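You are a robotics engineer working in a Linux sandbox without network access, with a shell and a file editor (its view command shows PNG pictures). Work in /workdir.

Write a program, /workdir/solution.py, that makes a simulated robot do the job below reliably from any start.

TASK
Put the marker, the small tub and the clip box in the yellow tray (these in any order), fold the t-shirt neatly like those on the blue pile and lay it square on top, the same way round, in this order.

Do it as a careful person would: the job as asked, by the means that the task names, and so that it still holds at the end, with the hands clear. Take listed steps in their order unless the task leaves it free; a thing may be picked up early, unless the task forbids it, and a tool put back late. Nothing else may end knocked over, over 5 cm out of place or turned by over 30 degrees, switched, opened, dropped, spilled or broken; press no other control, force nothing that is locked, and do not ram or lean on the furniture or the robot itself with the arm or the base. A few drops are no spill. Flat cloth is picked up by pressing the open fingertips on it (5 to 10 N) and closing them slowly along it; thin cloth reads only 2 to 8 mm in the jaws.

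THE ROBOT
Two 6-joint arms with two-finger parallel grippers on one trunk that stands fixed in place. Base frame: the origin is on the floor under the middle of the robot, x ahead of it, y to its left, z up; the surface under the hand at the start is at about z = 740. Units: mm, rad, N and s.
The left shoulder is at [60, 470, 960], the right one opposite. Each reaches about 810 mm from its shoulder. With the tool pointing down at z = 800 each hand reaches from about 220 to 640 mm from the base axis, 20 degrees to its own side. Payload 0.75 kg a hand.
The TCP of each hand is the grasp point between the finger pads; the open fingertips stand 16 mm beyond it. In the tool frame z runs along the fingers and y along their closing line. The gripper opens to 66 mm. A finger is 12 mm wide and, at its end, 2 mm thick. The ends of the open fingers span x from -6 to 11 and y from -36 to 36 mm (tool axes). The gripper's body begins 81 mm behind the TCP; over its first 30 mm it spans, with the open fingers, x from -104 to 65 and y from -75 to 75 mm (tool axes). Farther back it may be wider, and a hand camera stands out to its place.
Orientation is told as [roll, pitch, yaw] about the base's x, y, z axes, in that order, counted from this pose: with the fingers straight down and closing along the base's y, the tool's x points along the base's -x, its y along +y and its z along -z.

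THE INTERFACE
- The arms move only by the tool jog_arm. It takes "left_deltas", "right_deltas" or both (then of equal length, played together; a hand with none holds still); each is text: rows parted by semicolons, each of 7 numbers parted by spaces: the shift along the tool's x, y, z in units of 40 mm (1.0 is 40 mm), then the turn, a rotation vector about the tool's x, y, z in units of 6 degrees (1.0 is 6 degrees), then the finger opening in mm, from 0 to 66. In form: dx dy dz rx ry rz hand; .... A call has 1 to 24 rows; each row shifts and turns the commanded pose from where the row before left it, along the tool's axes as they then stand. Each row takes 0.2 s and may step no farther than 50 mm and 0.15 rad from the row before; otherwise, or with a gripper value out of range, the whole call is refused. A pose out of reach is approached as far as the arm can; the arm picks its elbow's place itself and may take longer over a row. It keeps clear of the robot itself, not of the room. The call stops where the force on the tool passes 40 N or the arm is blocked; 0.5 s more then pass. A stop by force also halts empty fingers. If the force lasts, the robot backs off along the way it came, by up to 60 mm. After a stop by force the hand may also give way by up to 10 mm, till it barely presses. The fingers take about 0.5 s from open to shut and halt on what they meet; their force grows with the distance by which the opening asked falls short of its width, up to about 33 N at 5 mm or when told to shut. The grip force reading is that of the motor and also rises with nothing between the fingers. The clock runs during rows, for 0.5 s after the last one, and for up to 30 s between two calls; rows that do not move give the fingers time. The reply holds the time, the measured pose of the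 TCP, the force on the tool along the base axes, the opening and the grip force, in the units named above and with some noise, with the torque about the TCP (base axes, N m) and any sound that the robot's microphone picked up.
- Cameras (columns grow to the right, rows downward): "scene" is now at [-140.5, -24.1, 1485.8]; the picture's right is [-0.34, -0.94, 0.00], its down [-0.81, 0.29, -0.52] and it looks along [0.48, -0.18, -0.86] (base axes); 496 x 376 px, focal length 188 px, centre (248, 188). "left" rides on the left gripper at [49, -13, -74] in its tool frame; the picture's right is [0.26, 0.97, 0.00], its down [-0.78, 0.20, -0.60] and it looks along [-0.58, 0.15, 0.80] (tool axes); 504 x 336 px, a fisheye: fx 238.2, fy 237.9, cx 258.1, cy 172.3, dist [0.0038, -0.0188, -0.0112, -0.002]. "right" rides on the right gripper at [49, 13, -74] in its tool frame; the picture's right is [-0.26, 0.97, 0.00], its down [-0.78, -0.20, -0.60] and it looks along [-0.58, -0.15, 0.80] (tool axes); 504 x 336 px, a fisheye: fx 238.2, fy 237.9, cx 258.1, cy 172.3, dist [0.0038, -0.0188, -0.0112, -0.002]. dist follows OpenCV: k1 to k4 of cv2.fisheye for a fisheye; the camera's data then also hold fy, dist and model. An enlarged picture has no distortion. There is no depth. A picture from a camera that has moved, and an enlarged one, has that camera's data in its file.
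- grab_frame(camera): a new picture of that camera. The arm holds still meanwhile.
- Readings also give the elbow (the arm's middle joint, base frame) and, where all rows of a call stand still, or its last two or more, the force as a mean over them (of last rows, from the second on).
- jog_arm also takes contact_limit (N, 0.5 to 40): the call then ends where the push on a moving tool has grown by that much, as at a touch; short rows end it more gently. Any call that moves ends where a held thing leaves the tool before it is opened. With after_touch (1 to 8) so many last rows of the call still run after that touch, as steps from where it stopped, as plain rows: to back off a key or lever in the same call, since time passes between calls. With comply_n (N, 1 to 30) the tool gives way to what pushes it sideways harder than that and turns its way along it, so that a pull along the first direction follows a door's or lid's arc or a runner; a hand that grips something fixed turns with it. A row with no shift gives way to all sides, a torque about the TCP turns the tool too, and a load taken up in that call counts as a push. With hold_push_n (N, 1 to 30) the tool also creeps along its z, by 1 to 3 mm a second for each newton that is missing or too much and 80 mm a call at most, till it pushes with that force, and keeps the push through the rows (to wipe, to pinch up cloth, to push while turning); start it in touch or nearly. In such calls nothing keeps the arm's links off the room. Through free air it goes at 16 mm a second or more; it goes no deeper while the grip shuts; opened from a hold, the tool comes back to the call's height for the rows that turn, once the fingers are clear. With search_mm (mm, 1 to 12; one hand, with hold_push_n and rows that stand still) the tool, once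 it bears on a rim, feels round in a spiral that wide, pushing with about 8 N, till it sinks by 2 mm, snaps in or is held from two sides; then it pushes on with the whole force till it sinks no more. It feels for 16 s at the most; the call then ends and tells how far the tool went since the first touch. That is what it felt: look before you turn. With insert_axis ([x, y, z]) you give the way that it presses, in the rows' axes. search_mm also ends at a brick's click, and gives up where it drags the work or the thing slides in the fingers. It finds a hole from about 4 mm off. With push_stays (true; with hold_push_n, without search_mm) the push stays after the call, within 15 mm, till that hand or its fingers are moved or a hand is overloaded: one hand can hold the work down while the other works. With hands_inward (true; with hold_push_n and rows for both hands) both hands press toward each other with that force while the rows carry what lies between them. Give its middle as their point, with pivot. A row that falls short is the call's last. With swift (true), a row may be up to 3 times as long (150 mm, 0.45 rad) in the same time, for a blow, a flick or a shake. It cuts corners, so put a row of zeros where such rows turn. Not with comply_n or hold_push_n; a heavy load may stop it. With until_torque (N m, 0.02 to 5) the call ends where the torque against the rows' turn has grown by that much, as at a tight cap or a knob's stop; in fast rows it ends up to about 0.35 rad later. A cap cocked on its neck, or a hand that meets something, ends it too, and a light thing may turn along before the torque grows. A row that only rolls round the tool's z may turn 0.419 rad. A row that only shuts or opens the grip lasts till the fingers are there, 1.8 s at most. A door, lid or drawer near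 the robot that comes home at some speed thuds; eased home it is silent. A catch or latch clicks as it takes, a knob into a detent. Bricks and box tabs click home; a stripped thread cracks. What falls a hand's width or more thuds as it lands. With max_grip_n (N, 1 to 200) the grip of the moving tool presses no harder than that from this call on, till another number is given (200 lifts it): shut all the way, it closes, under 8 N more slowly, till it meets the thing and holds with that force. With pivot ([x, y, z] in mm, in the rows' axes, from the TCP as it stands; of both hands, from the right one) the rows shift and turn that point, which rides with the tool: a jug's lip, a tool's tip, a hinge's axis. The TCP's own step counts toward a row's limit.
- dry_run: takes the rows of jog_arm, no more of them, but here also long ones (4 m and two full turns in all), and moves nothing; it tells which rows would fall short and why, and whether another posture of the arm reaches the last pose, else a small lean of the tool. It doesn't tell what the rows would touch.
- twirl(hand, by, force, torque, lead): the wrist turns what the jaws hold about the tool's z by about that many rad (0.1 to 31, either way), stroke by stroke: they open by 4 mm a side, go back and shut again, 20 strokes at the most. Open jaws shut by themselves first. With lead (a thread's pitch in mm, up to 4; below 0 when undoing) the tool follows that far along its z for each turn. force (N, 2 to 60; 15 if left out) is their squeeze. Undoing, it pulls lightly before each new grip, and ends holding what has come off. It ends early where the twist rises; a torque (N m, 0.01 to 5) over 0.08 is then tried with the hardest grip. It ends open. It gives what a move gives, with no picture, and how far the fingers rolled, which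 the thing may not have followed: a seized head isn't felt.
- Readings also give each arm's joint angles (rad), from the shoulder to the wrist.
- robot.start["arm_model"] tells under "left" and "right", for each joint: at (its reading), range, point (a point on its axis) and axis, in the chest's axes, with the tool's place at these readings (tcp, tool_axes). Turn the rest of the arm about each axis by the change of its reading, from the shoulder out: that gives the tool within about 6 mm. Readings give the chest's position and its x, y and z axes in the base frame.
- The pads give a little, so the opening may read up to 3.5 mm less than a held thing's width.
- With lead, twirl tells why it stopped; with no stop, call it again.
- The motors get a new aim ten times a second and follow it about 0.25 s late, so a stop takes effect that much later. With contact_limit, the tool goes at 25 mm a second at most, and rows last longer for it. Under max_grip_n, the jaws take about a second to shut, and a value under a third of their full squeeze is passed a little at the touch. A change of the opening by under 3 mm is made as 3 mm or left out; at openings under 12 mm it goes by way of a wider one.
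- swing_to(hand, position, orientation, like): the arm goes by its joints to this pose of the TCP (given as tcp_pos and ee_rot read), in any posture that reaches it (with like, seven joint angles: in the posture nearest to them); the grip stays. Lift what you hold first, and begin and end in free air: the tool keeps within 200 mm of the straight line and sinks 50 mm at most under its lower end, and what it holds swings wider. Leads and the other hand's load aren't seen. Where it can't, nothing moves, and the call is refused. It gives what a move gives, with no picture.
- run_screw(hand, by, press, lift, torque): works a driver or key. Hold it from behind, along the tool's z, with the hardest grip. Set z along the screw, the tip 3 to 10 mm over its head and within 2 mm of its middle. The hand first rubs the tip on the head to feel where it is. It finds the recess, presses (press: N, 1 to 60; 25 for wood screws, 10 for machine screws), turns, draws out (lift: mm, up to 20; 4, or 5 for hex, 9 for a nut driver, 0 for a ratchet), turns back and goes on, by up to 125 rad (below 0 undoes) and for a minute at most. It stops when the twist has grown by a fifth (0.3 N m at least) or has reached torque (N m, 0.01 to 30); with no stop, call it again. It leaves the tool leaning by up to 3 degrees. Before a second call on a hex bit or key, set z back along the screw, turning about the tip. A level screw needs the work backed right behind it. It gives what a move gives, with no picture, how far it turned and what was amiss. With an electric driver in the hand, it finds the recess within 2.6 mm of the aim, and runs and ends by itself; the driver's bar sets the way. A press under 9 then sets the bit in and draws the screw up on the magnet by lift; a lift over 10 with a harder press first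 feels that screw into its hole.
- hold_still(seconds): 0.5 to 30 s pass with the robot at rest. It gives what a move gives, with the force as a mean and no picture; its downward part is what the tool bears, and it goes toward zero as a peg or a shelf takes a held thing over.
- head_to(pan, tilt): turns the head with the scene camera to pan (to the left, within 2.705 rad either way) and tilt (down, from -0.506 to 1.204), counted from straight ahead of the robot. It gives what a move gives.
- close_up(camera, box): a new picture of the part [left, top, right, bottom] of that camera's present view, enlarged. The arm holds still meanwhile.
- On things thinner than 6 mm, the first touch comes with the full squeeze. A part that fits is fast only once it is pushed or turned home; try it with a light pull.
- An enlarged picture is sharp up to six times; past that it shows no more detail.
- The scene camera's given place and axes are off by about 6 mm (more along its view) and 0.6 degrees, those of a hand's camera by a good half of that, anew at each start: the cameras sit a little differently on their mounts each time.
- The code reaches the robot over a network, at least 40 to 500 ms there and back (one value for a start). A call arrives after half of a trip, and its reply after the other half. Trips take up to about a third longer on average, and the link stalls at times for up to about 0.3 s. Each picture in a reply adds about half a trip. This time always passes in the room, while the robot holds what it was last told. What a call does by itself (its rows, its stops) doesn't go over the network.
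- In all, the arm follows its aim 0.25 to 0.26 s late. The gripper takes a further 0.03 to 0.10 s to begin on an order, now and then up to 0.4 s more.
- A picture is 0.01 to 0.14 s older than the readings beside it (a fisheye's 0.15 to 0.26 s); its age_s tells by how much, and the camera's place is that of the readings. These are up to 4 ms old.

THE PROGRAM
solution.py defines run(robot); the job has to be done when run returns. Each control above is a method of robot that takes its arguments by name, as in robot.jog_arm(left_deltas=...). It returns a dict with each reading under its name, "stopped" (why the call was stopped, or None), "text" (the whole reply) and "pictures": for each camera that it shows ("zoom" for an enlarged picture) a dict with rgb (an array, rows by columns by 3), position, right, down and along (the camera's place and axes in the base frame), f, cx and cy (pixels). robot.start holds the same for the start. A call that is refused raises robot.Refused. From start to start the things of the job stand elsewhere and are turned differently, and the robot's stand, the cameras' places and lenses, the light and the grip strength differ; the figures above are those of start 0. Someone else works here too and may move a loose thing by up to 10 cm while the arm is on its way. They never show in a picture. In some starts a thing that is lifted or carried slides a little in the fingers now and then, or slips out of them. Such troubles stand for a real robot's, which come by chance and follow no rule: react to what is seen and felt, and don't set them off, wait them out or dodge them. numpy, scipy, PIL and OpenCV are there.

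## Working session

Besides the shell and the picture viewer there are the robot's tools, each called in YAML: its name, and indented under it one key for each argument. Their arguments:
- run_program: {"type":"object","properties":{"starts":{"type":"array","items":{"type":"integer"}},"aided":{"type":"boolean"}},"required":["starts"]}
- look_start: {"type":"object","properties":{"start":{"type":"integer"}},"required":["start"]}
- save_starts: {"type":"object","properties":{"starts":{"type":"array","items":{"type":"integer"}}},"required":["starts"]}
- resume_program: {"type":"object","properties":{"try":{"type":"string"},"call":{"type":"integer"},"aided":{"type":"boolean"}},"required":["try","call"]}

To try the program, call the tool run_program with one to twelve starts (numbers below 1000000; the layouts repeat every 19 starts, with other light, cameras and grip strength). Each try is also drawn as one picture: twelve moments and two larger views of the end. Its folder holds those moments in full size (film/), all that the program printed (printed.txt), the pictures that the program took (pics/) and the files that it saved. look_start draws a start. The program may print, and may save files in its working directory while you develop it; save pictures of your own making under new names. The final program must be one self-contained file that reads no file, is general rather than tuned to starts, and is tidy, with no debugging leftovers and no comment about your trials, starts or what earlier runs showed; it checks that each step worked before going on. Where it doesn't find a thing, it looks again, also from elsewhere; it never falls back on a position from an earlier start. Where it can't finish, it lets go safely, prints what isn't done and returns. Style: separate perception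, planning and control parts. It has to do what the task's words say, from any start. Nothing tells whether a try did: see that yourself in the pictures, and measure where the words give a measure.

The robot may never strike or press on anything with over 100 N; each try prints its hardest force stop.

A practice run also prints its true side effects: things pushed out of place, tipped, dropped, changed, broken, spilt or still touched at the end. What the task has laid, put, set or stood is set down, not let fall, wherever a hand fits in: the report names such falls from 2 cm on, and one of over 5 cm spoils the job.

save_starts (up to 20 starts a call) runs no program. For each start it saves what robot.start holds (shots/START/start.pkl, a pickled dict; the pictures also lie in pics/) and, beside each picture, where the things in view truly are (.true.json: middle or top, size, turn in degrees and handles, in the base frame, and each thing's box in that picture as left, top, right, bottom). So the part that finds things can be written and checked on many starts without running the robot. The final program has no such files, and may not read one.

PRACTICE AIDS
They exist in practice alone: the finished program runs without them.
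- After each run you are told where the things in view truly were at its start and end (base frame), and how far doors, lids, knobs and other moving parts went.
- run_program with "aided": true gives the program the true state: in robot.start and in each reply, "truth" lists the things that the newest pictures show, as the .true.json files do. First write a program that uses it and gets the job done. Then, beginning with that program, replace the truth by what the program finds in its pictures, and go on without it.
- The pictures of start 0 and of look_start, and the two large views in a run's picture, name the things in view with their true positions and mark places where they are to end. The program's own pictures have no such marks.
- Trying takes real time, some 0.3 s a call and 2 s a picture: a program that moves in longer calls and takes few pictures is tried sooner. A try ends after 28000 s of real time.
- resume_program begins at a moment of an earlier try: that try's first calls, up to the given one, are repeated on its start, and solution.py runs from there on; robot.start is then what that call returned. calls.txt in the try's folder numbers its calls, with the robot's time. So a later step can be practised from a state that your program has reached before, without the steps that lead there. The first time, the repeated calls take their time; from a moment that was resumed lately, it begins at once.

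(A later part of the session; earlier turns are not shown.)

```bash
cd /workdir && cat p/b1_things.py p/b2_cloth.py p/c_plan.py p/c1_things.py
```

```text
# ---------------------------------------------------------------- perception: the tray and the small things

@dataclass(frozen=True)
class Kind:
    """A thing known by the hue of its coloured part: a block with round corners, longest along u."""
    name: str
    hues: tuple
    size: tuple
    corner: float
    heights: tuple

    def coloured(self, rgb):
        hue, saturation, value = channels(cv2.cvtColor(rgb.astype(np.float32), cv2.COLOR_RGB2HSV))
        return ((hue - self.hues[0]) % 360 < self.hues[1] - self.hues[0]) & (saturation > 0.62) & (value > 30)

    def distance(self, frame, xy):
        """How far the points lie outside the thing."""
        beyond = abs(frame.local(xy)) - vec(*self.size) / 2 + self.corner
        return norm(np.maximum(beyond, 0)) + np.minimum(beyond.max(-1), 0) - self.corner

    def extent(self, frame, eye, level):
        """How far the thing, seen from eye against the level, extends in each of the compass directions."""
        own = abs(COMPASS @ frame.axes.T) @ (vec(*self.size) / 2 - self.corner) + self.corner
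        scales = (eye[2] - level) / (eye[2] - TABLE - vec(*self.heights))
        return COMPASS @ eye[:2] + np.outer(scales, COMPASS @ (frame.origin - eye[:2]) + own).max(0)


COMPASS = toward(np.arange(0.0, 360.0, 10.0)).T
TRAY = Kind('tray', (33, 58), (220, 150), 10, (2, 30))
TUB = Kind('small tub', (100, 165), (50, 50), 25, (36, 47))
BOX = Kind('clip box', (9, 31), (70, 45), 1, (1, 28))
MARKER = Kind('marker', (-15, 8), (118, 14), 3, (3, 16))


def locate(kind, camera):
    """The frame of the thing in this picture, or None."""
    grid, level = Map((TABLE_FRONT - 30, TABLE_BACK), (-350, TABLE_LEFT + 50), 1.0), TABLE + np.mean(kind.heights)
    layers, covered = grid.sample(camera, np.dstack([kind.coloured(camera.rgb), is_dark(camera.rgb)]).astype(np.float32), level)
    hidden = cv2.dilate((~covered | (layers[..., 1] > 0.5)).astype(np.uint8), np.ones((7, 7)))
    mask = cv2.morphologyEx((covered & (layers[..., 0] > 0.5)).astype(np.uint8), cv2.MORPH_OPEN, np.ones((3, 3)))
    best, least = None, 5.0
    for blob in blobs(cv2.morphologyEx(mask, cv2.MORPH_CLOSE, np.ones((9, 9))), 0.25 * np.prod(kind.size))[:3]:
        points = outline(grid, blob)
        outermost = points[np.argmax(points @ COMPASS.T, 0)]
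        extent, cut_off = np.sum(outermost * COMPASS, 1) + 0.5, grid.read(hidden, outermost) > 0.5

        def misfit(values):
            x, y, angle, swell = values
            excess = kind.extent(Frame((x, y), angle), camera.position, level) + swell - extent
            return np.r_[np.where(cut_off & (excess > 0), 0.03 * excess, excess), swell, swell]

        middle, long_way, _ = main_axis(grid.xy[blob])
        fit = least_squares(misfit, vec(*middle, long_way + 90, 0), loss='cauchy', f_scale=2.5)
        error = np.percentile(abs(fit.fun), 70) + 0.5 * abs(fit.x[3])
        if error < least and cut_off.mean() < 0.6:
            best, least = Frame(fit.x[:2], wrap(fit.x[2], 180)), error
    return best


# ---------------------------------------------------------------- perception: cloth

SHIRT_LENGTH = 679.0
PRINT_LENGTH, PRINT_PLACE, PRINT_SLANT = 143.0, vec(-3.5, 189), 1.6
PILE_HALF, PILE_LENGTH, PILE_HEIGHT = 143.0, 372.0, 39.0
TABLE_MAP = Map((170, TABLE_BACK), (TABLE_RIGHT, TABLE_LEFT + 25), 1.25)


def read_print(grid, ink, red, blue):
    """The shirt's frame if the ink is its chest print: a white word with a line of orange letters below it."""
    warmth = red / blue
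    white = np.median(warmth[ink & (blue >= np.percentile(blue[ink], 75))])
    word = grid.xy[ink & (red > 0.6 * np.percentile(red[ink], 90)) & (warmth < 1.12 * white)]
    if len(word) * grid.step ** 2 < 800:
        return None
    middle, along, length = main_axis(word)
    letters = Frame(middle, along + 90).local(grid.xy[ink & (warmth >= np.percentile(warmth[ink], 88))])
    angle = wrap(along + 90 + PRINT_SLANT + 180 * (np.median(letters[:, 1]) < 0))
    return Frame(middle, angle).moved(-PRINT_PLACE) if abs(length - PRINT_LENGTH) < 45 else None


def find_prints(grid, rgb):
    """The frames, with their origin between the collar's tips, of all shirts whose chest print is in view."""
    red, _, blue = channels(rgb) + 5
    frames = []
    for cloth in blobs(is_blue(rgb), 20000 / grid.step ** 2):
        ink = (ndimage.binary_erosion(ndimage.binary_fill_holes(cloth), iterations=6)
               & (red / blue > np.median((red / blue)[cloth]) + 0.2) & (red > 1.5 * np.median(red[cloth])))
        patches = blobs(cv2.dilate(ink.astype(np.uint8), np.ones((int(24 / grid.step),) * 2)), 5000 / grid.step ** 2)
        frames += [read_print(grid, ink & patch, red, blue) for patch in patches]
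    return [frame for frame in frames if frame]


class Cloth:
    """The outline of the largest piece of blue cloth in a view from above."""

    def __init__(self, grid, rgb, ignore=False):
        self.grid = grid
        parts = blobs(is_blue(rgb) & ~np.asarray(ignore), 10000 / grid.step ** 2)
        if not parts:
            raise Failure('the t-shirt is not to be seen')
        self.mask = ndimage.binary_fill_holes(parts[0])
        self.depth = grid.step * (ndimage.distance_transform_edt(self.mask) - ndimage.distance_transform_edt(~self.mask)
                                  - self.mask + 0.5)

    def inside(self, xy):
        """How far inside the outline the points lie."""
        return self.grid.read(self.depth, np.atleast_2d(xy))

    def end(self, frame, starts, way):
        """For each start (u, v), how far the cloth goes on from there in the direction way of the frame."""
        steps = np.arange(0.0, 600.0)
        return np.array([steps[np.argmax(self.inside(frame.place(start + np.outer(steps, way))) < 0)] for start in starts])

    def lower_edge(self, shirt):
        """The straight line that gives v along the cloth's lower edge for each u of the shirt's frame."""
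        across = np.arange(-140.0, 141.0, 20.0)
        return np.poly1d(theilslopes(200 + self.end(shirt, [(u, 200) for u in across], (0, 1)), across, method='joint')[:2])

    def outermost_hold(self, direction, opening, margin):
        """The place farthest out in the direction where both open fingertips stand that far within the cloth, and the yaw."""
        places = self.grid.xy[(self.depth > 9) & (self.depth < 60) & (self.grid.xy[..., 0] > TABLE_FRONT + 35)]
        best = (-np.inf,)
        for yaw in direction + np.arange(-90.0, 90.0, 5.0):
            spread = opening / 2 * toward(yaw + 90)
            depth = np.minimum(self.inside(places + spread), self.inside(places - spread))
            merit = places @ toward(direction) + 2 * np.minimum(depth, margin)
            best = max(best, (merit.max(), *places[np.argmax(merit)], yaw))
        return vec(*best[1:3]), best[3]


# ---------------------------------------------------------------- planning: tool poses

WRIST_REACH, TRUNK_FRONT = 592.0, 200.0
UPRIGHT = np.zeros(2)
LEANS = np.arange(-60.0, 130.0, 0.25)


def tool_axes(yaw, tilt):
    """tilt is the direction in which the fingers point away from straight down, as long as the angle."""
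    return spin(vec(tilt[1], -tilt[0], 0)) @ spin(vec(0, 0, yaw)) @ TOOL_DOWN


def yaw_and_tilt(axes, near):
    """The reverse of tool_axes, with the yaw that is nearest to the given one."""
    fingers = axes[:, 2]
    tilt = unit(fingers[:2]) * heading((-fingers[2], norm(fingers[:2])))
    return near - spin_of(tool_axes(near, tilt).T @ axes)[2], tilt


def steepest_tilt(tip):
    """The most that a hand may lean without its body touching the table."""
    return 45 + 0.5 * max(tip[2] - TABLE - 20, 0)


def strain(hand, tip, tilts):
    """For each tilt, by how much the pose is beyond the arm, how straight the wrist is and how stretched the arm."""
    angles = np.radians(norm(tilts)) + 1e-9
    fingers = np.c_[np.radians(tilts) * (np.sin(angles) / angles)[:, None], -np.cos(angles)]
    distance, shoulder, forearm = arm_angles(hand, tip - (WRIST_TO_TCP + TCP_TO_TIP) * fingers)
    outward = toward(azimuth(hand, tip))
    bend = np.subtract(*(np.arctan2(v[:, :2] @ outward, -v[:, 2]) for v in (forearm, fingers)))
    beyond = (np.maximum(distance - WRIST_REACH, 0) + 200 * np.maximum(shoulder - 1.17, 0)
              + 100 * np.maximum(bend - 2.0, 0) + 10 * np.maximum(norm(tilts) - steepest_tilt(tip), 0))
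    return beyond, 20 * np.maximum(0.6 - bend, 0), 20 * np.maximum(shoulder - 1.07, 0)


def nearest_tilt(hand, tip, wanted, way):
    """The tilt that the arm allows, changed from the wanted one along way, and by how much even that is beyond it."""
    tilts = wanted + np.outer(LEANS, way)
    beyond, straight, stretched = strain(hand, tip, tilts)
    best = np.argmin(beyond + straight + stretched * max(1 - norm(wanted) / 15, 0) + 0.1 * abs(LEANS))
    return tilts[best], beyond[best]


def tool_pose(hand, tip, yaw, tilt=UPRIGHT):
    """Tool axes for the fingertips at tip, leaning outward as far as the reach needs it."""
    return tool_axes(yaw, nearest_tilt(hand, tip, tilt, toward(azimuth(hand, tip)))[0])


def level_tilt(hand, tip, yaw, lean=0.0):
    """A tilt about the closing line, which keeps both fingertips level, and by how much it is beyond the arm."""
    way = toward(yaw) * (1 if toward(yaw) @ toward(azimuth(hand, tip)) > 0 else -1)
    return nearest_tilt(hand, tip, lean * way, way)


@dataclass(frozen=True)
class Hold:
    """Where and how a hand puts its fingertips on cloth."""
    xy: np.ndarray
    yaw: float
    tilt: np.ndarray
    opening: float

    def above(self, height):
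        return at(self.xy, height), self.yaw, self.tilt


def level_hold(hand, places, yaw, opening, lean=0.0, most_turn=60):
    """The hold with level fingertips at the first of the places that is within reach and clear of the trunk.
    Its yaw and outward lean are as near to the wanted ones as can be."""
    for xy in places:
        tip = at(xy + 8 * toward(azimuth(hand, xy)))
        for turn in sorted(range(-most_turn, most_turn + 1, 5), key=abs):
            if level_tilt(hand, tip, yaw + turn, lean)[1] < 0.5:
                hold = Hold(xy, yaw + turn, level_tilt(hand, at(xy), yaw + turn, lean)[0], opening)
                if (at(xy) - (WRIST_TO_TCP + TCP_TO_TIP) * tool_axes(hold.yaw, hold.tilt)[:, 2])[0] > TRUNK_FRONT:
                    return hold
    raise Mishap('a place on the cloth is out of reach')


def overreach(hand, tip, poses):
    """For each of several tool axes, by how much it is beyond the arm's reach and joints, or too flat for the table."""
    def angle(a, b):
        return np.degrees(np.arccos(np.clip(np.sum(a * b, -1) / (norm(a) * norm(b) + 1e-9), -1, 1)))

    fingers = poses[:, :, 2]
    wrist = tip - (WRIST_TO_TCP + TCP_TO_TIP) * fingers
    distance, shoulder, forearm = arm_angles(hand, wrist)
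    hinge, bend = np.cross(forearm, fingers), angle(forearm, fingers)
    excesses = (distance - WRIST_REACH, 200 * (shoulder - 1.15), angle(hinge, np.cross((0, 0, 1), wrist - SHOULDER[hand])) - 95,
                18 - bend, bend - 118, angle(hinge, poses[:, :, 1]) - 160, angle(fingers, vec(0, 0, -1)) - steepest_tilt(tip))
    return np.maximum(excesses, 0).sum(0)


def steady_path(hand, hold, ridge, tips, turns):
    """Way points through the tips for a hand that holds one end of a ridge of cloth, which is turned about the vertical.
    Where the arm needs it the hand rolls about the ridge; it pitches as little as it can, as that kinks the cloth."""
    roll, pitch = (grid.ravel() for grid in np.meshgrid(np.arange(-100.0, 101, 5), np.arange(-60.0, 61, 5)))
    stands = spin(np.outer(roll, ridge)) @ spin(np.outer(pitch, np.cross(ridge, (0, 0, 1)))) @ tool_axes(hold.yaw, hold.tilt)
    change = 2 * (np.subtract.outer(roll, roll) ** 2 + np.subtract.outer(pitch, pitch) ** 2)
    awkward = 0.1 * roll ** 2 + np.where(pitch > 0, 0.3, 1.0) * pitch ** 2
    total, sources = change[np.argmin(awkward)], []
    for tip, turn in zip(tips, turns):
        ways = total + change
        sources.append(ways.argmin(1))
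        total = ways.min(1) + awkward + 300 * overreach(hand, tip, spin(vec(0, 0, turn)) @ stands)
    path, best = [], np.argmin(total)
    for tip, turn, source in zip(tips[::-1], turns[::-1], sources[::-1]):
        path.append((tip, *yaw_and_tilt(spin(vec(0, 0, turn)) @ stands[best], hold.yaw + turn)))
        best = source[best]
    return path[::-1]


# ---------------------------------------------------------------- planning: the tray and the small things

@dataclass(frozen=True)
class Item:
    """How a small thing is taken: its width, the fingertips' height, the jaws' opening, the turns from its length
    and the shifts along it that a grasp may have, and its place (u, v) in the tray."""
    kind: Kind
    width: float
    height: float
    opening: float
    turns: tuple
    shifts: tuple
    slot: tuple
    rolls: bool = False


ITEMS = (Item(TUB, 49, 16, 66, tuple(range(-90, 90, 10)), (0,), (55, 25)),
         Item(BOX, 44, 6, 64, (0, -8, 8), (0, -12, 12), (-45, 22)),
         Item(MARKER, 17, 4, 42, (0, -10, 10, -20, 20, -30, 30), (0, -15, 15, -30, 30, -45, 45), (0, -40), rolls=True))
TRAY_FLOOR = 4.0
TRAY_HANDLE = (108, 0)
TRAY_ASIDE = Frame((770, 472), 90)


@dataclass(frozen=True)
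class Grasp:
    """shift is the grasp's distance from the thing's middle along the yaw; lean is (ahead, to the left)."""
    xy: np.ndarray
    yaw: float
    shift: float
    lean: np.ndarray

    def above(self, height):
        return at(self.xy, height), self.yaw, self.lean[0] * toward(self.yaw) + self.lean[1] * toward(self.yaw + 90)


def plan_grasp(item, frame, others):
    """The grasp of the left hand that is within reach, leans least and keeps clear of the others (kind, frame)."""
    leans = np.stack(np.meshgrid(np.arange(-45.0, 46), np.arange(-40.0, 41)), -1).reshape(-1, 2)
    outward, best = azimuth(LEFT, frame.origin), (np.inf, None)
    for turn in item.turns:
        yaw = outward + wrap(frame.angle - 90 + turn - outward, 180)
        axes = np.array([toward(yaw), toward(yaw + 90)])
        for shift in item.shifts:
            xy = frame.place((shift, 0))
            fingers = xy + np.outer([-1, 1], axes[1]) * (item.opening / 2 + 4)
            crowding = sum(np.maximum(12 - kind.distance(other, fingers), 0).sum() for kind, other in others)
            beyond, straight, stretched = strain(LEFT, at(xy, item.height), leans @ axes)
            costs = (3 * beyond + straight + stretched + abs(leans) @ (0.05, 0.15 if item.rolls else 0.4) + 2 * crowding
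                     + 0.1 * abs(shift) + (0.01 * abs(yaw - outward) if item.kind is TUB else 0.2 * abs(turn)))
            k = np.argmin(costs)
            if costs[k] < best[0] and beyond[k] < 25:
                best = costs[k], Grasp(xy, yaw, np.copysign(shift, (xy - frame.origin) @ axes[0]), leans[k])
    if best[1] is None:
        raise Failure(f'the {item.kind.name} is out of reach')
    return best[1]


def plan_set_down(item, grasp, tray):
    """The hand's pose that sets the thing level in its place in the tray."""
    slot = tray.place(item.slot)
    if item.kind is TUB:
        yaw = grasp.yaw + azimuth(LEFT, slot) - azimuth(LEFT, grasp.xy)
    else:
        yaw = grasp.yaw + wrap(tray.angle - 90 - grasp.yaw, 180)
    return Grasp(slot + grasp.shift * toward(yaw), yaw, grasp.shift, grasp.lean * (1, not item.rolls))


def lies_in(tray, kind, frame):
    ends = frame.place(np.outer([-1, 1], ((kind.size[0] - kind.size[1]) / 2, 0)))
    return TRAY.distance(tray, ends).max() < 4 - kind.size[1] / 2
```

```bash
cd /workdir && cat p/c2_shirt.py p/x_var.py p/x_dbg.py
```

```text
# ---------------------------------------------------------------- planning: the shirt and the pile
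#
# The shirt is shaken out by a sleeve and a corner of its hem.  Lifted by a line across its middle and drawn over
# the table's edge, it comes to lie with its lower half underneath.  Lifted once more, by a line along one side,
# it is laid on the pile to and fro, which puts both sides and sleeves underneath.  Both hands are needed for
# that, so the pile is drawn between them and pushed back afterwards.

HEAP_TIPS = {LEFT: dict(direction=134, opening=48, margin=11), RIGHT: dict(direction=188, opening=56, margin=11)}
SMOOTHING_LINES, SMOOTH = (-152.0, 138.0), 18.0
CROSS_HOLDS = {LEFT: vec(-172, 372), RIGHT: vec(198, 363)}
SIDE_LINES = {LEFT: 143.0, RIGHT: 131.0}
HEM_MARGIN, FOLD_MARGIN = 32.0, 30.0
PILE_BETWEEN, PILE_GYRATION = Frame((438, -188), -21), 148.0
LIFT, DRAWING_HEIGHT = 55.0, 326.0


def carrying(holds, *legs, stretch=1.0):
    """For each leg, the way points of the hands that hold a ridge of cloth.  A leg is a list of stations:
    the place of the middle between the holds, how far the cloth has been turned, and the height."""
    middle = np.mean([hold.xy for hold in holds.values()], 0)
    stations, ends = [vec(*middle, 0, LIFT)], [0]
    for leg in legs:
        for xy, turn, height in leg:
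            way = vec(*xy, turn, height) - stations[-1]
            count = int(np.ceil((norm(way[[0, 1, 3]]) + 2.5 * abs(way[2])) / 60))
            stations += list(stations[-1] + np.outer(np.arange(1, count + 1) / count, way))
        ends.append(len(stations) - 1)
    paths = {}
    for hand, hold in holds.items():
        offset = vec(*(hold.xy - middle), 0)
        tips = [at((x, y), height) + spin(vec(0, 0, turn)) @ offset * stretch for x, y, turn, height in stations[1:]]
        paths[hand] = steady_path(hand, hold, unit(offset), tips, [station[2] for station in stations[1:]])
    return [{hand: path[first:last] for hand, path in paths.items()} for first, last in zip(ends, ends[1:])]


def plan_shaking_holds(cloth):
    """The two tips of the heap."""
    tips = {hand: cloth.outermost_hold(**tip) for hand, tip in HEAP_TIPS.items()}
    return {hand: level_hold(hand, [xy], yaw - 180, HEAP_TIPS[hand]['opening']) for hand, (xy, yaw) in tips.items()}


def plan_shaking(holds):
    """Lifts the shirt clear of the table, lowers it behind the table's front edge and draws it over that."""
    def spread(*stations):
        return {hand: [(at((x, y + SIDE[hand] * 258), height), 0, UPRIGHT) for x, y, height in stations] for hand in HANDS}

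    lift = spread((480, -80, 680))
    lift[LEFT].insert(0, (at(holds[LEFT].xy + (10, 45), 210), holds[LEFT].yaw))
    lift[RIGHT].insert(0, (at(holds[RIGHT].xy + (15, 0), 210), 0))
    lower = spread((300, 70, 560), (205, 70, 540), (215, 70, 260), (300, 70, 100))
    draw = {LEFT: [(at((712, 326), 100), 0), (at((727, 326), 35), 0)],
            RIGHT: [(at((662, -187), 70), 0), (at((686, -187), 20), 0)]}
    return lift, lower, draw


def open_hold(hand, shirt, u, v, opening):
    """A hold on the open shirt, moved toward its middle until it is within reach and well clear of the table's edge."""
    places = shirt.place([(u - np.copysign(inward, u), v) for inward in range(0, 120, 4)])
    return level_hold(hand, places[places[:, 0] > TABLE_FRONT + 32], shirt.angle - 90, opening, most_turn=15)


def plan_smoothing(shirt, hem, u):
    """Along the line at u, the left hand keeps the shoulder in place while the right one draws the hem to its full length."""
    starts = {LEFT: open_hold(LEFT, shirt, u, 114, 50), RIGHT: open_hold(RIGHT, shirt, u, hem(u) - 55, 50)}
    return starts, {**starts, RIGHT: replace(starts[RIGHT], xy=starts[RIGHT].xy + (SHIRT_LENGTH - hem(u)) * shirt.axes[1])}


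def plan_cross_holds(shirt):
    """Where the open shirt is taken across its middle."""
    return {hand: open_hold(hand, shirt, u, v, 56) for hand, (u, v) in CROSS_HOLDS.items()}


def plan_cross_fold(shirt, holds):
    """Turns the hanging shirt to face the robot, lowers it behind the table's front edge and draws it over that."""
    span = holds[LEFT].xy - holds[RIGHT].xy
    turn, y = 88.5 - heading(span), min(248 - shirt.local(holds[RIGHT].xy)[0], 72) + norm(span) / 2
    return carrying(holds, [(holds[RIGHT].xy + span / 2 + (15, 0), 0, 200), ((440, 100), turn - 55, 440), ((330, y), turn - 5, 450),
                            ((240, y), turn, 440)],
                    [((x, y), turn, height) for x, height in ((215, 400), (215, 270), (300, 140), (510, 80), (568, 28))])


def plan_side_holds(shirt, fold):
    """Where the side of the cross-folded shirt is taken: near the fold, and just within the hidden hem.
    The right hand leans like the left one, to make room for it."""
    length = fold(SIDE_LINES[LEFT])
    level = max(np.clip(2 * length - SHIRT_LENGTH + HEM_MARGIN, 102, 140), 292 - shirt.place((SIDE_LINES[RIGHT], 0))[0])
    places = {hand: shirt.place([(SIDE_LINES[hand], v)]) for hand, v in ((LEFT, length - FOLD_MARGIN), (RIGHT, level))}
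    left = level_hold(LEFT, places[LEFT], shirt.angle - 360, 56)
    lean = np.clip(norm(left.tilt) - 3, 18, 27)
    return {LEFT: left, RIGHT: level_hold(RIGHT, places[RIGHT], shirt.angle - 172, 64, lean)}


def plan_laying(shirt, fold, holds, pile):
    """Turns the hanging shirt the pile's way round, draws its lower end onto the pile and lays the rest back over that.
    What the left arm lacks of reach for drawing it is made up for by height."""
    middle = np.mean([hold.xy for hold in holds.values()], 0)
    level, turn = shirt.local(middle)[1] - fold(0) / 2 - 14, (pile.angle - shirt.angle) % 360
    farthest = at(pile.place((-165, level + norm(holds[LEFT].xy - middle))), PILE_HEIGHT + DRAWING_HEIGHT)
    short = np.clip(1.5 * (norm(farthest - SHOULDER[LEFT]) - 802), 0, 50)

    def over_pile(*places):
        return [(pile.place((u, level)), turn, PILE_HEIGHT + height) for u, height in places]

    turning, laying = carrying(
        holds, [(middle + (0, 30), 10, 250), ((430, 100), 0.3 * turn, 430), ((380, 40), 0.6 * turn, 445),
                ((400, 10), 0.85 * turn, 470)] + over_pile((110, 470)),
        over_pile((-50, DRAWING_HEIGHT + 20 + short), (short - 185, DRAWING_HEIGHT + short), (short / 2 - 165, 250),
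                  (-135, 180), (-70, 130), (15, 85), (90, 52), (121, 32)), stretch=1.02)
    laying[RIGHT][-3:] = [(tip - (0, 0, lower), *turned) for (tip, *turned), lower in zip(laying[RIGHT][-3:], (3, 7, 11))]
    laying[LEFT] = [(tip + vec(*pile.axes[0], 0) * np.interp(pile.local(tip)[0], (-165, -110), (20, 0)), *turned)
                    for tip, *turned in laying[LEFT]]
    return turning, laying


def plan_drawing(pile, goal, grips):
    """Where the hands press on the pile's top, at the grips (u, v), and where they take it."""
    starts, ends = {}, {}
    for hand, grip in grips.items():
        xy = pile.place(grip)
        yaw = azimuth(hand, xy) if len(grips) > 1 else 20
        starts[hand] = Hold(xy, yaw, level_tilt(hand, at(xy, PILE_HEIGHT), yaw)[0], 20 if len(grips) > 1 else OPEN)
        ends[hand] = replace(starts[hand], xy=goal.place(grip), yaw=yaw + goal.angle - pile.angle)
    return starts, ends


def pushed(pile, length, turn, count=6):
    """The places that the pile takes when it is pushed along an arc, square to its left side."""
    frames = [pile]
    for _ in range(count):
        frames.append(frames[-1].moved((0, 0), turn / count / 2).moved((-length / count, 0), turn / count / 2))
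    return frames


def plan_push(pile, home, longest):
    """The first of the strokes that take the pile home: the way of the fingertips on its left side, and where it ends.
    The pile is steered by where along that side they push; the end near the robot is within better reach."""
    def misfit(values):
        length, rates, end = values[0], values[1:], pile
        for rate in rates:
            end = pushed(end, length, rate * length)[-1]
        return np.r_[(end.origin - home.origin) / 6, (end.angle - home.angle) / 6, rates / np.where(rates > 0, 0.2, 0.1)]

    distance = norm(home.origin - pile.origin)
    count = int(distance / 200) + 1
    length, rate = least_squares(misfit, vec(distance / count + 10, *np.zeros(count)), x_scale=vec(50, *np.full(count, 0.1)),
                                 bounds=([10] + [-0.2] * count, [np.inf] + [0.3] * count)).x[:2]
    frames = pushed(pile, min(length, longest), rate * min(length, longest))
    return [frame.moved((PILE_HALF, PILE_GYRATION ** 2 * np.radians(rate))) for frame in frames], frames[-1]
_carry=Folding.carry
def carry(s,paths,speed,**k):
    b=s.body
    def shot(): b.look(at(s.pile.frame.place((-40,100)),190),330); save('phang',LOOKS[-1]['cam']['rgb'])
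    if speed!=155: return _carry(s,paths,speed,**k)
    shot(); n=len(paths[LEFT]); far=int(np.argmin([s.pile.frame.local(p[0])[0] for p in paths[RIGHT]]))
    cuts=[0,far+1,far+5,far+8,n]
    for a,z in zip(cuts,cuts[1:]):
        _carry(s,{h:p[a:z] for h,p in paths.items()},speed,**k)
        if z<n: shot()
Folding.carry=carry

import time, pickle, os
IDS={0: [354.1, 222.8, 1072.1, 329.2, -130.4, 1048.8], 1: [305.0, 737.0, 983.3, 329.9, -128.7, 998.6], 2: [450.2, 300.6, 998.9, 283.9, -59.3, 1045.0], 3: [367.2, 200.7, 1031.5, 277.9, -83.5, 1074.4], 4: [417.5, 282.0, 1011.6, 330.4, -127.6, 1036.7], 5: [369.7, 194.3, 1008.8, 335.3, -113.4, 996.2], 6: [356.6, 218.8, 1002.2, 281.6, -70.2, 1080.9], 7: [385.3, 249.2, 1050.6, 282.7, -64.9, 1040.4], 8: [260.1, 128.5, 1080.5, 341.7, -92.0, 995.2], 9: [378.4, 177.3, 1003.9, 341.7, -93.5, 1040.7], 10: [356.9, 217.4, 1002.0, 279.7, -76.4, 1082.1], 11: [301.1, 187.9, 1089.4, 337.8, -105.3, 1031.4], 12: [359.2, 214.0, 1019.8, 341.0, -95.0, 1002.4], 13: [307.2, 177.3, 1090.3, 282.4, -65.7, 1086.2], 14: [358.5, 216.1, 993.2, 344.2, -82.5, 996.6], 15: [362.2, 208.7, 1004.9, 335.0, -114.7, 1001.7], 16: [406.9, 212.5, 993.4, 343.2, -87.0, 1009.6], 17: [354.7, 221.9, 1019.4, 278.6, -80.2, 1084.8], 18: [300.9, 744.0, 1068.7, 333.3, -119.1, 985.3]}
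import builtins
_LOG=open('log.txt','w'); _T0=time.time(); _N=[0]
np.set_printoptions(precision=1,suppress=True,linewidth=200)
def log(*a): builtins.print(*a,file=_LOG,flush=True)
def start_id(robot):
    v=np.array(robot.start['left_tcp_pos']+robot.start['right_tcp_pos'])
    return min(IDS,key=lambda i:np.linalg.norm(v-IDS[i]))
_send=Body.send
def _logged(s,rows,**o):
    ok=_send(s,rows,**o); r=s.state
    ex=[l for l in r['text'].split('\n') if 'reach' in l or 'sound' in l or 'heard' in l]
    log(f"  #{s.robot.n} t={r['t']:.1f} r={time.time()-_T0:.0f} n={len(next(iter(rows.values())))}",{k:v for k,v in o.items()},*[f"{h[0].upper()}{s.tip(h).round()} e{(s.tip(h)-s.arms[h].tip).round()} a{spin_of(s.pose(h)[1]@s.arms[h].axes.T).round()} F{np.round(r[h+'_force'])} w{s.width(h)}" for h in rows],r['stopped'] or '',*ex)
    return ok
Body.send=_logged
class Spy:
    def __init__(s,r): s.r=r; s.truth=r.start.get('truth'); s.n=0
    def __getattr__(s,k):
        f=getattr(s.r,k)
        if k in('start','Refused'): return f
        def g(**kw):
            s.n+=1; o=f(**kw)
            if k in('grab_frame','close_up'): s.truth=o.get('truth')
            return o
        return g
_init=Body.__init__
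Body.__init__=lambda s,r:_init(s,Spy(r))
def truth(b,name,key='centre'):
    for t in b.robot.truth or []:
        if t['name']==name and key in t: return t
def save(name,obj):
    _N[0]+=1; fn=f'm{_N[0]:02d}_{name}'
    if isinstance(obj,np.ndarray): cv2.imwrite(fn+'.png',obj[:,:,::-1])
    else: pickle.dump(obj,open(fn+'.pkl','wb'))
def note(b,name):
    log('##',name,'call',b.robot.n,'t',b.state['t'],'real',round(time.time()-_T0))
def show(x):
    if isinstance(x,Frame): return f'F({x.origin[0]:.0f},{x.origin[1]:.0f};{x.angle:.1f})'
    if isinstance(x,(tuple,list)): return '('+', '.join(map(show,x))+')'
    if isinstance(x,dict): return '{'+', '.join(f'{k}:{show(v)}' for k,v in x.items())+'}'
    if isinstance(x,(Kind,)): return x.name
    if isinstance(x,Item): return x.kind.name
    if isinstance(x,float): return f'{x:.1f}'
    if isinstance(x,np.poly1d): return f'{x(0):.1f} {x(-150):.0f} {x(150):.0f}'
    if isinstance(x,Hold): return f'H({x.xy[0]:.0f},{x.xy[1]:.0f};{x.yaw:.0f};{x.tilt.round()})'
    return str(x)[:90]
def trace(cls,name,after=None,args=True):
    f=getattr(cls,name)
    def g(s,*a,**k):
        b=getattr(s,'body',s); note(b,f'{cls.__name__}.{name} '+(show(a) if args else ''))
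        try: o=f(s,*a,**k)
        except Exception as e:
            log('!!',cls.__name__,name,repr(e)); raise
        log('=>',name,show(o))
        if after: after(s,b,o,*a)
        return o
    setattr(cls,name,g)
_look=Body.look; LOOKS=[]
def _keep(s,c,r):
    cam=_look(s,c,r); LOOKS.append(dict(cam=cam.__dict__,truth=s.robot.truth)); return cam
Body.look=_keep
def piles(b):
    P=sorted([t for t in b.robot.truth or [] if t['name'].startswith('folded')],key=lambda t:-t['centre'][2])
    log('PILE',[(t['centre'],t['yaw']+90) for t in P])
def _seen(s,b,o,*a):
    save('see',LOOKS[-2:]); 
    if DRAW: save('top',WIDE.view([as_cam(l) for l in LOOKS[-2:]],TABLE+a[0]))
def as_cam(l):
    c=object.__new__(Camera); c.__dict__.update(l['cam']); return c
WIDE=Map((170,940),(-640,560),1.5); DRAW=True
def _piled(s,b,o,*a): piles(b); save('pile',LOOKS[-1])
trace(Body,'calibrate',lambda s,b,o:save('cal',(b.calibration.scene,b.calibration.arm,b.calibration.mount)))
for n in 'find hover fill slide'.split(): trace(Tidying,n)
trace(Tidying,'put_in',args=False)
trace(Pile,'find',_piled); trace(Body,'drag')
for n in 'push put_back'.split(): trace(Pile,n)
trace(Folding,'see',_seen)
for n in 'pinch shake_out smooth fold_across see_folded put_down lay_on_pile'.split(): trace(Folding,n)
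_covered=Pile.covered_by
def _cov(s,shirt,h):
    save('final',LOOKS[-1]); log('LAID',show(shirt),'print in pile frame',s.frame.local(shirt.origin)+vec(0,186),round(shirt.angle-s.frame.angle,1)); _covered(s,shirt,h)
Pile.covered_by=_cov
_run=run
def run(robot):
    if 'variant' in globals(): variant(start_id(robot))
    _run(robot); log('END',round(time.time()-_T0))
```

```bash
cd /workdir && cat p/d_ctl.py
```

```text
# ---------------------------------------------------------------- control: the body

NO_TRIM = np.zeros(3), np.eye(3)


class Arm:
    """What one hand aims at, and the command that was last sent for it."""

    def __init__(self, hand):
        self.hand = hand
        self.tip, self.axes, self.yaw, self.tilt = None, None, 0.0, UPRIGHT
        self.opening = OPEN
        self.sent = None
        self.trim = NO_TRIM


class Body:
    """Moves the hands to true places and takes pictures with true cameras."""

    ROW_TIME = 0.2
    HEAD = (-0.15, 0.85)

    def __init__(self, robot):
        self.robot, self.state = robot, robot.start
        self.calibration = Calibration()
        self.arms = {hand: Arm(hand) for hand in HANDS}
        self.scene = None
        for hand in HANDS:
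            self.adopt(hand)

    # readings

    def reading(self, hand):
        axes = Rotation.from_euler('xyz', self.state[hand + '_ee_rot']).as_matrix() @ TOOL_DOWN
        return vec(*self.state[hand + '_tcp_pos']), axes

    def pose(self, hand):
        """The true fingertips and tool axes."""
        tcp, axes = self.reading(hand)
        matrix, shift = self.calibration.tool_error(hand, tcp, axes)
        return matrix @ (tcp + TCP_TO_TIP * axes[:, 2]) + shift, matrix @ axes

    def tip(self, hand):
        return self.pose(hand)[0]

    def width(self, hand):
        return self.state[hand + '_gripper_width']

    # pictures

    def look(self, centre, radius):
        """An enlarged scene picture of the table round centre."""
        if self.scene is None:
            self.state = self.robot.head_to(pan=self.HEAD[0], tilt=self.HEAD[1])
            self.scene = Camera(self.robot.grab_frame(camera='scene')['pictures']['scene'])
        point = centre if len(centre) == 3 else at(centre)
        size = vec(*self.scene.rgb.shape[1::-1])
        half = np.minimum(self.scene.focal[0] * radius / self.scene.local(point)[2] * size / size[0], size / 2)
        middle = np.clip(self.scene.project(point), half, size - half)
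        reply = self.robot.close_up(camera='scene', box=[int(v) for v in (*(middle - half), *(middle + half))])
        return Camera(reply['pictures']['zoom']).remounted(self.calibration.scene)

    def survey(self):
        return [self.look((560, y), 380) for y in (300, -100, -480, -780)]

    def look_from(self, hand):
        camera = Camera(self.robot.grab_frame(camera=hand)['pictures'][hand]).remounted(self.calibration.mount[hand])
        return camera.carried(*self.calibration.tool_error(hand, *self.reading(hand)))

    # motion

    def command(self, hand, tip, axes):
        """The pose to send, so that the soft arm comes to rest with its fingertips at tip."""
        tcp = tip - TCP_TO_TIP * axes[:, 2]
        matrix, shift = self.calibration.tool_error(hand, tcp, axes)
        sag = 0.02 * max(norm(tcp[:2] - SHOULDER[hand][:2]) - 280, 0)
        trim = self.arms[hand].trim
        return matrix.T @ (tcp - shift) + vec(0, 0, sag) + trim[0], trim[1] @ matrix.T @ axes

    def adopt(self, hand, turned=True):
        """Takes the place where the hand has got to as its aim and its command."""
        arm = self.arms[hand]
        tcp, axes = self.reading(hand)
        arm.tip, true_axes = self.pose(hand)
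        arm.sent = (tcp, axes if turned else arm.sent[1])
        arm.trim = (np.zeros(3), np.eye(3) if turned else arm.trim[1])
        if turned:
            arm.axes, (arm.yaw, arm.tilt) = true_axes, yaw_and_tilt(true_axes, arm.yaw)

    def send(self, rows, **options):
        """rows: for each hand a list of (tcp, axes, opening).  Tells whether all of them ran."""
        for first in range(0, len(next(iter(rows.values()))), 24):
            texts, turning = {}, {}
            for hand, track in rows.items():
                arm, lines = self.arms[hand], []
                turning[hand] = norm(spin_of(arm.sent[1].T @ track[first:first + 24][-1][1])) > 2
                for tcp, axes, opening in track[first:first + 24]:
                    step = arm.sent[1].T @ (tcp - arm.sent[0]) / 40, spin_of(arm.sent[1].T @ axes) / 6
                    lines.append(' '.join(f'{v:.5f}' for v in (*step[0], *step[1], opening)))
                    arm.sent, arm.opening = (tcp, axes), opening
                texts[hand + '_deltas'] = ';'.join(lines)
            self.state = self.robot.jog_arm(**texts, **options)
            if self.state['stopped']:
                for hand in rows:
                    self.adopt(hand, turning[hand] or 'measured' in self.state['stopped'])
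                return False
            short = [hand for hand in rows if f'{hand} hand out of reach' in self.state['text']]
            if 'hold_push_n' not in options and not self.resync(short):
                for hand in rows:
                    self.adopt(hand)
                return False
        return True

    def move(self, paths, speed=240.0, opening=None, exact=False, **options):
        """paths: for each hand equally many way points (tip, yaw, tilt); yaw and tilt may be left out.
        Unless they are exact, the hands lean as the reach needs it."""
        swift = speed > 245 and not options
        longest, widest = (145.0, 25.0) if swift else (48.0, 8.3)
        rows = {hand: [] for hand in paths}
        for points in zip(*paths.values()):
            last = {hand: rows[hand][-1] if rows[hand] else self.arms[hand].sent for hand in paths}
            legs = {hand: self.leg(hand, last[hand], exact, *point) for hand, point in zip(paths, points)}
            count = int(np.ceil(max(leg[0] for leg in legs.values()) / (speed * self.ROW_TIME) + 1e-6))
            while True:
                tracks = {hand: [leg[1](k / count) for k in range(1, count + 1)] for hand, leg in legs.items()}
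                excess = 0.0
                for hand, track in tracks.items():
                    poses = [last[hand]] + track
                    for a, b in zip(poses, poses[1:]):
                        excess = max(excess, norm(b[0] - a[0]) / longest, norm(spin_of(a[1].T @ b[1])) / widest)
                if excess <= 1:
                    break
                if count > 200:
                    raise Failure('no smooth path for the hands')
                count = int(np.ceil(count * excess))
            for hand, track in tracks.items():
                rows[hand] += [(*pose, self.arms[hand].opening if opening is None else opening) for pose in track]
        return self.send(rows, **(dict(swift=True) if swift else options))

    def travel(self, paths, speed, **options):
        """Moves through free air.  Hands that are stopped go on once more, slowly, from the nearest way point."""
        if self.move(paths, speed, **options):
            return True
        nearest = np.argmin(sum(norm(np.array([point[0] for point in path]) - self.tip(hand)) for hand, path in paths.items()))
        return self.move({hand: path[nearest:] for hand, path in paths.items()}, 140, **options)

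    def leg(self, hand, last, exact, tip, yaw=None, tilt=None):
        """Makes the way point the hand's aim; gives the way's length and the command along it."""
        arm = self.arms[hand]
        start = vec(*arm.tip, arm.yaw, *arm.tilt)
        end = vec(*tip, arm.yaw if yaw is None else yaw, *(arm.tilt if tilt is None else tilt))

        def pose(aim):
            return aim[:3], tool_axes(aim[3], aim[4:]) if exact else tool_pose(hand, aim[:3], aim[3], aim[4:])

        def along(part):
            tcp, axes = self.command(hand, *pose(start + (end - start) * part))
            return tcp + leftover[0] * (1 - part), spin(leftover[1] * (1 - part)) @ axes

        first = self.command(hand, *pose(start))
        leftover = last[0] - first[0], spin_of(last[1] @ first[1].T)
        (arm.tip, arm.axes), arm.yaw, arm.tilt = pose(end), end[3], end[4:]
        return norm(end[:3] - start[:3]), along

    def shift(self, hands, by, **options):
        return self.move({hand: [(self.arms[hand].tip + by,)] for hand in hands}, **options)

    def settle(self, hands, within=3.0, tries=2):
        """Trims the commands until the hands stand where they aim."""
        for _ in range(tries):
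            off = []
            for hand in hands:
                arm = self.arms[hand]
                tip, axes = self.pose(hand)
                turn = spin_of(arm.axes @ axes.T)
                if norm(arm.tip - tip) > within or norm(turn) > 0.5 * within:
                    arm.trim = (limited(arm.trim[0] + arm.tip - tip, 30),
                                spin(limited(spin_of(spin(turn) @ arm.trim[1]), 4)))
                    off.append(hand)
            if not off:
                return
            self.shift(off, np.zeros(3))

    def resync(self, hands, posture=None):
        """Sends the pose anew as a whole, since pressing or falling short leaves the robot's own command unknown.
        Tells whether the robot took it."""
        taken = True
        for hand in hands:
            tcp, axes = self.arms[hand].sent
            orientation = Rotation.from_matrix(axes @ TOOL_DOWN).as_euler('xyz')
            try:
                self.state = self.robot.swing_to(hand=hand, position=tcp.tolist(), orientation=orientation.tolist(),
                                                 like=posture or self.state[hand + '_joint angles'])
            except self.robot.Refused:
                self.adopt(hand)
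                taken = False
        return taken

    def swing(self, hand, tip, yaw):
        """Goes by the joints, into the posture with the elbow up and the forearm unrolled."""
        arm = self.arms[hand]
        arm.tip, arm.yaw, arm.tilt, arm.trim = tip, yaw, UPRIGHT, NO_TRIM
        arm.axes = tool_pose(hand, tip, yaw)
        arm.sent = self.command(hand, tip, arm.axes)
        self.resync([hand], [float(-SIDE[hand] * np.radians(azimuth(hand, tip))), 0.0, 0.0, 1.4, 0.0, 1.6, 0.0])

    def fingers(self, hands, opening=None, rows=2, **options):
        """Rows that stand still, while the fingers go to the opening or keep theirs."""
        done = self.send({hand: [(*self.arms[hand].sent, self.arms[hand].opening if opening is None else opening)] * rows
                          for hand in hands}, **options)
        if done and 'hold_push_n' in options:
            for hand in hands:
                self.adopt(hand, turned=False)
        return done

    def approach(self, holds, height):
        """Goes quickly to that height over the holds, with their openings."""
        for hand, hold in holds.items():
            self.arms[hand].opening = hold.opening
        self.travel({hand: [hold.above(height)] for hand, hold in holds.items()}, 450)

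    def above(self, holds, height, **options):
        return self.move({hand: [hold.above(height)] for hand, hold in holds.items()}, **options)

    def down(self, hands):
        """Straight down, in the tools' axes."""
        return unit(sum(self.arms[hand].axes.T @ vec(0, 0, -1) for hand in hands)).tolist()

    def drag(self, starts, ends, height, push):
        """Presses the fingertips on what lies at that height at the starts, and draws it to the ends."""
        hands = list(starts)
        self.approach(starts, height + 130)
        self.above(starts, height + 26)
        self.settle(hands)
        self.above(starts, height - 1, speed=100)
        self.fingers(hands, rows=4, hold_push_n=push, insert_axis=self.down(hands))
        if all(abs(self.tip(hand)[2] - TABLE - height) < 14 for hand in hands):
            self.move({hand: [(at(hold.xy, self.arms[hand].tip[2] - TABLE), hold.yaw)] for hand, hold in ends.items()},
                      speed=120, hold_push_n=push, insert_axis=self.down(hands))
        for hand in hands:
            self.adopt(hand, turned=False)
        self.shift(hands, vec(0, 0, 120))
        self.resync(hands)

    # hands out of the way, calibration

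    def park(self, aside=(), hands=HANDS):
        """Takes the hands out of the camera's way; those named go beside the trunk."""
        rests = {hand: (vec(130, 720 * SIDE[hand], 1070), 50 * SIDE[hand]) if hand in aside
                 else (vec(340, 480 * SIDE[hand], 980), 0) for hand in hands}
        away = {hand: [(*rest, UPRIGHT)] for hand, rest in rests.items() if norm(self.tip(hand) - rest[0]) > 40}
        for hand in away:
            self.arms[hand].trim = NO_TRIM
        if away:
            self.travel(away, 500)
        for hand in away:
            if norm(self.tip(hand) - rests[hand][0]) > 60:
                self.swing(hand, *rests[hand])

    def calibrate(self):
        """Looks at the table with all three cameras; the stands are (x, y, z, yaw, lean) of the left hand."""
        stands = [(350, 400, 985, 0, 0), (550, 300, 985, 50, 0), (550, 300, 985, -70, 0), (570, 170, 985, -35, 25),
                  (330, 150, 985, -30, 0), (450, 300, 940, 0, -20), (650, 400, 965, 0, 20)]
        for hand in HANDS:
            self.swing(hand, vec(130, 720 * SIDE[hand], 1070), 50 * SIDE[hand])
        views, shots = self.survey(), []
        for lower in (0, 40):
            for x, y, z, yaw, lean in stands:
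                tips = {hand: vec(x, y * SIDE[hand], z - lower) for hand in HANDS}
                self.move({hand: [(tip, yaw * SIDE[hand], lean * toward(azimuth(hand, tip)))] for hand, tip in tips.items()}, speed=400)
                self.fingers(HANDS, OPEN)
                shots += [(hand, *self.reading(hand), self.look_from(hand)) for hand in HANDS]
            if self.calibration.solve(views, shots):
                return self.park()
        raise Failure('the cameras do not agree on where the table is')
```

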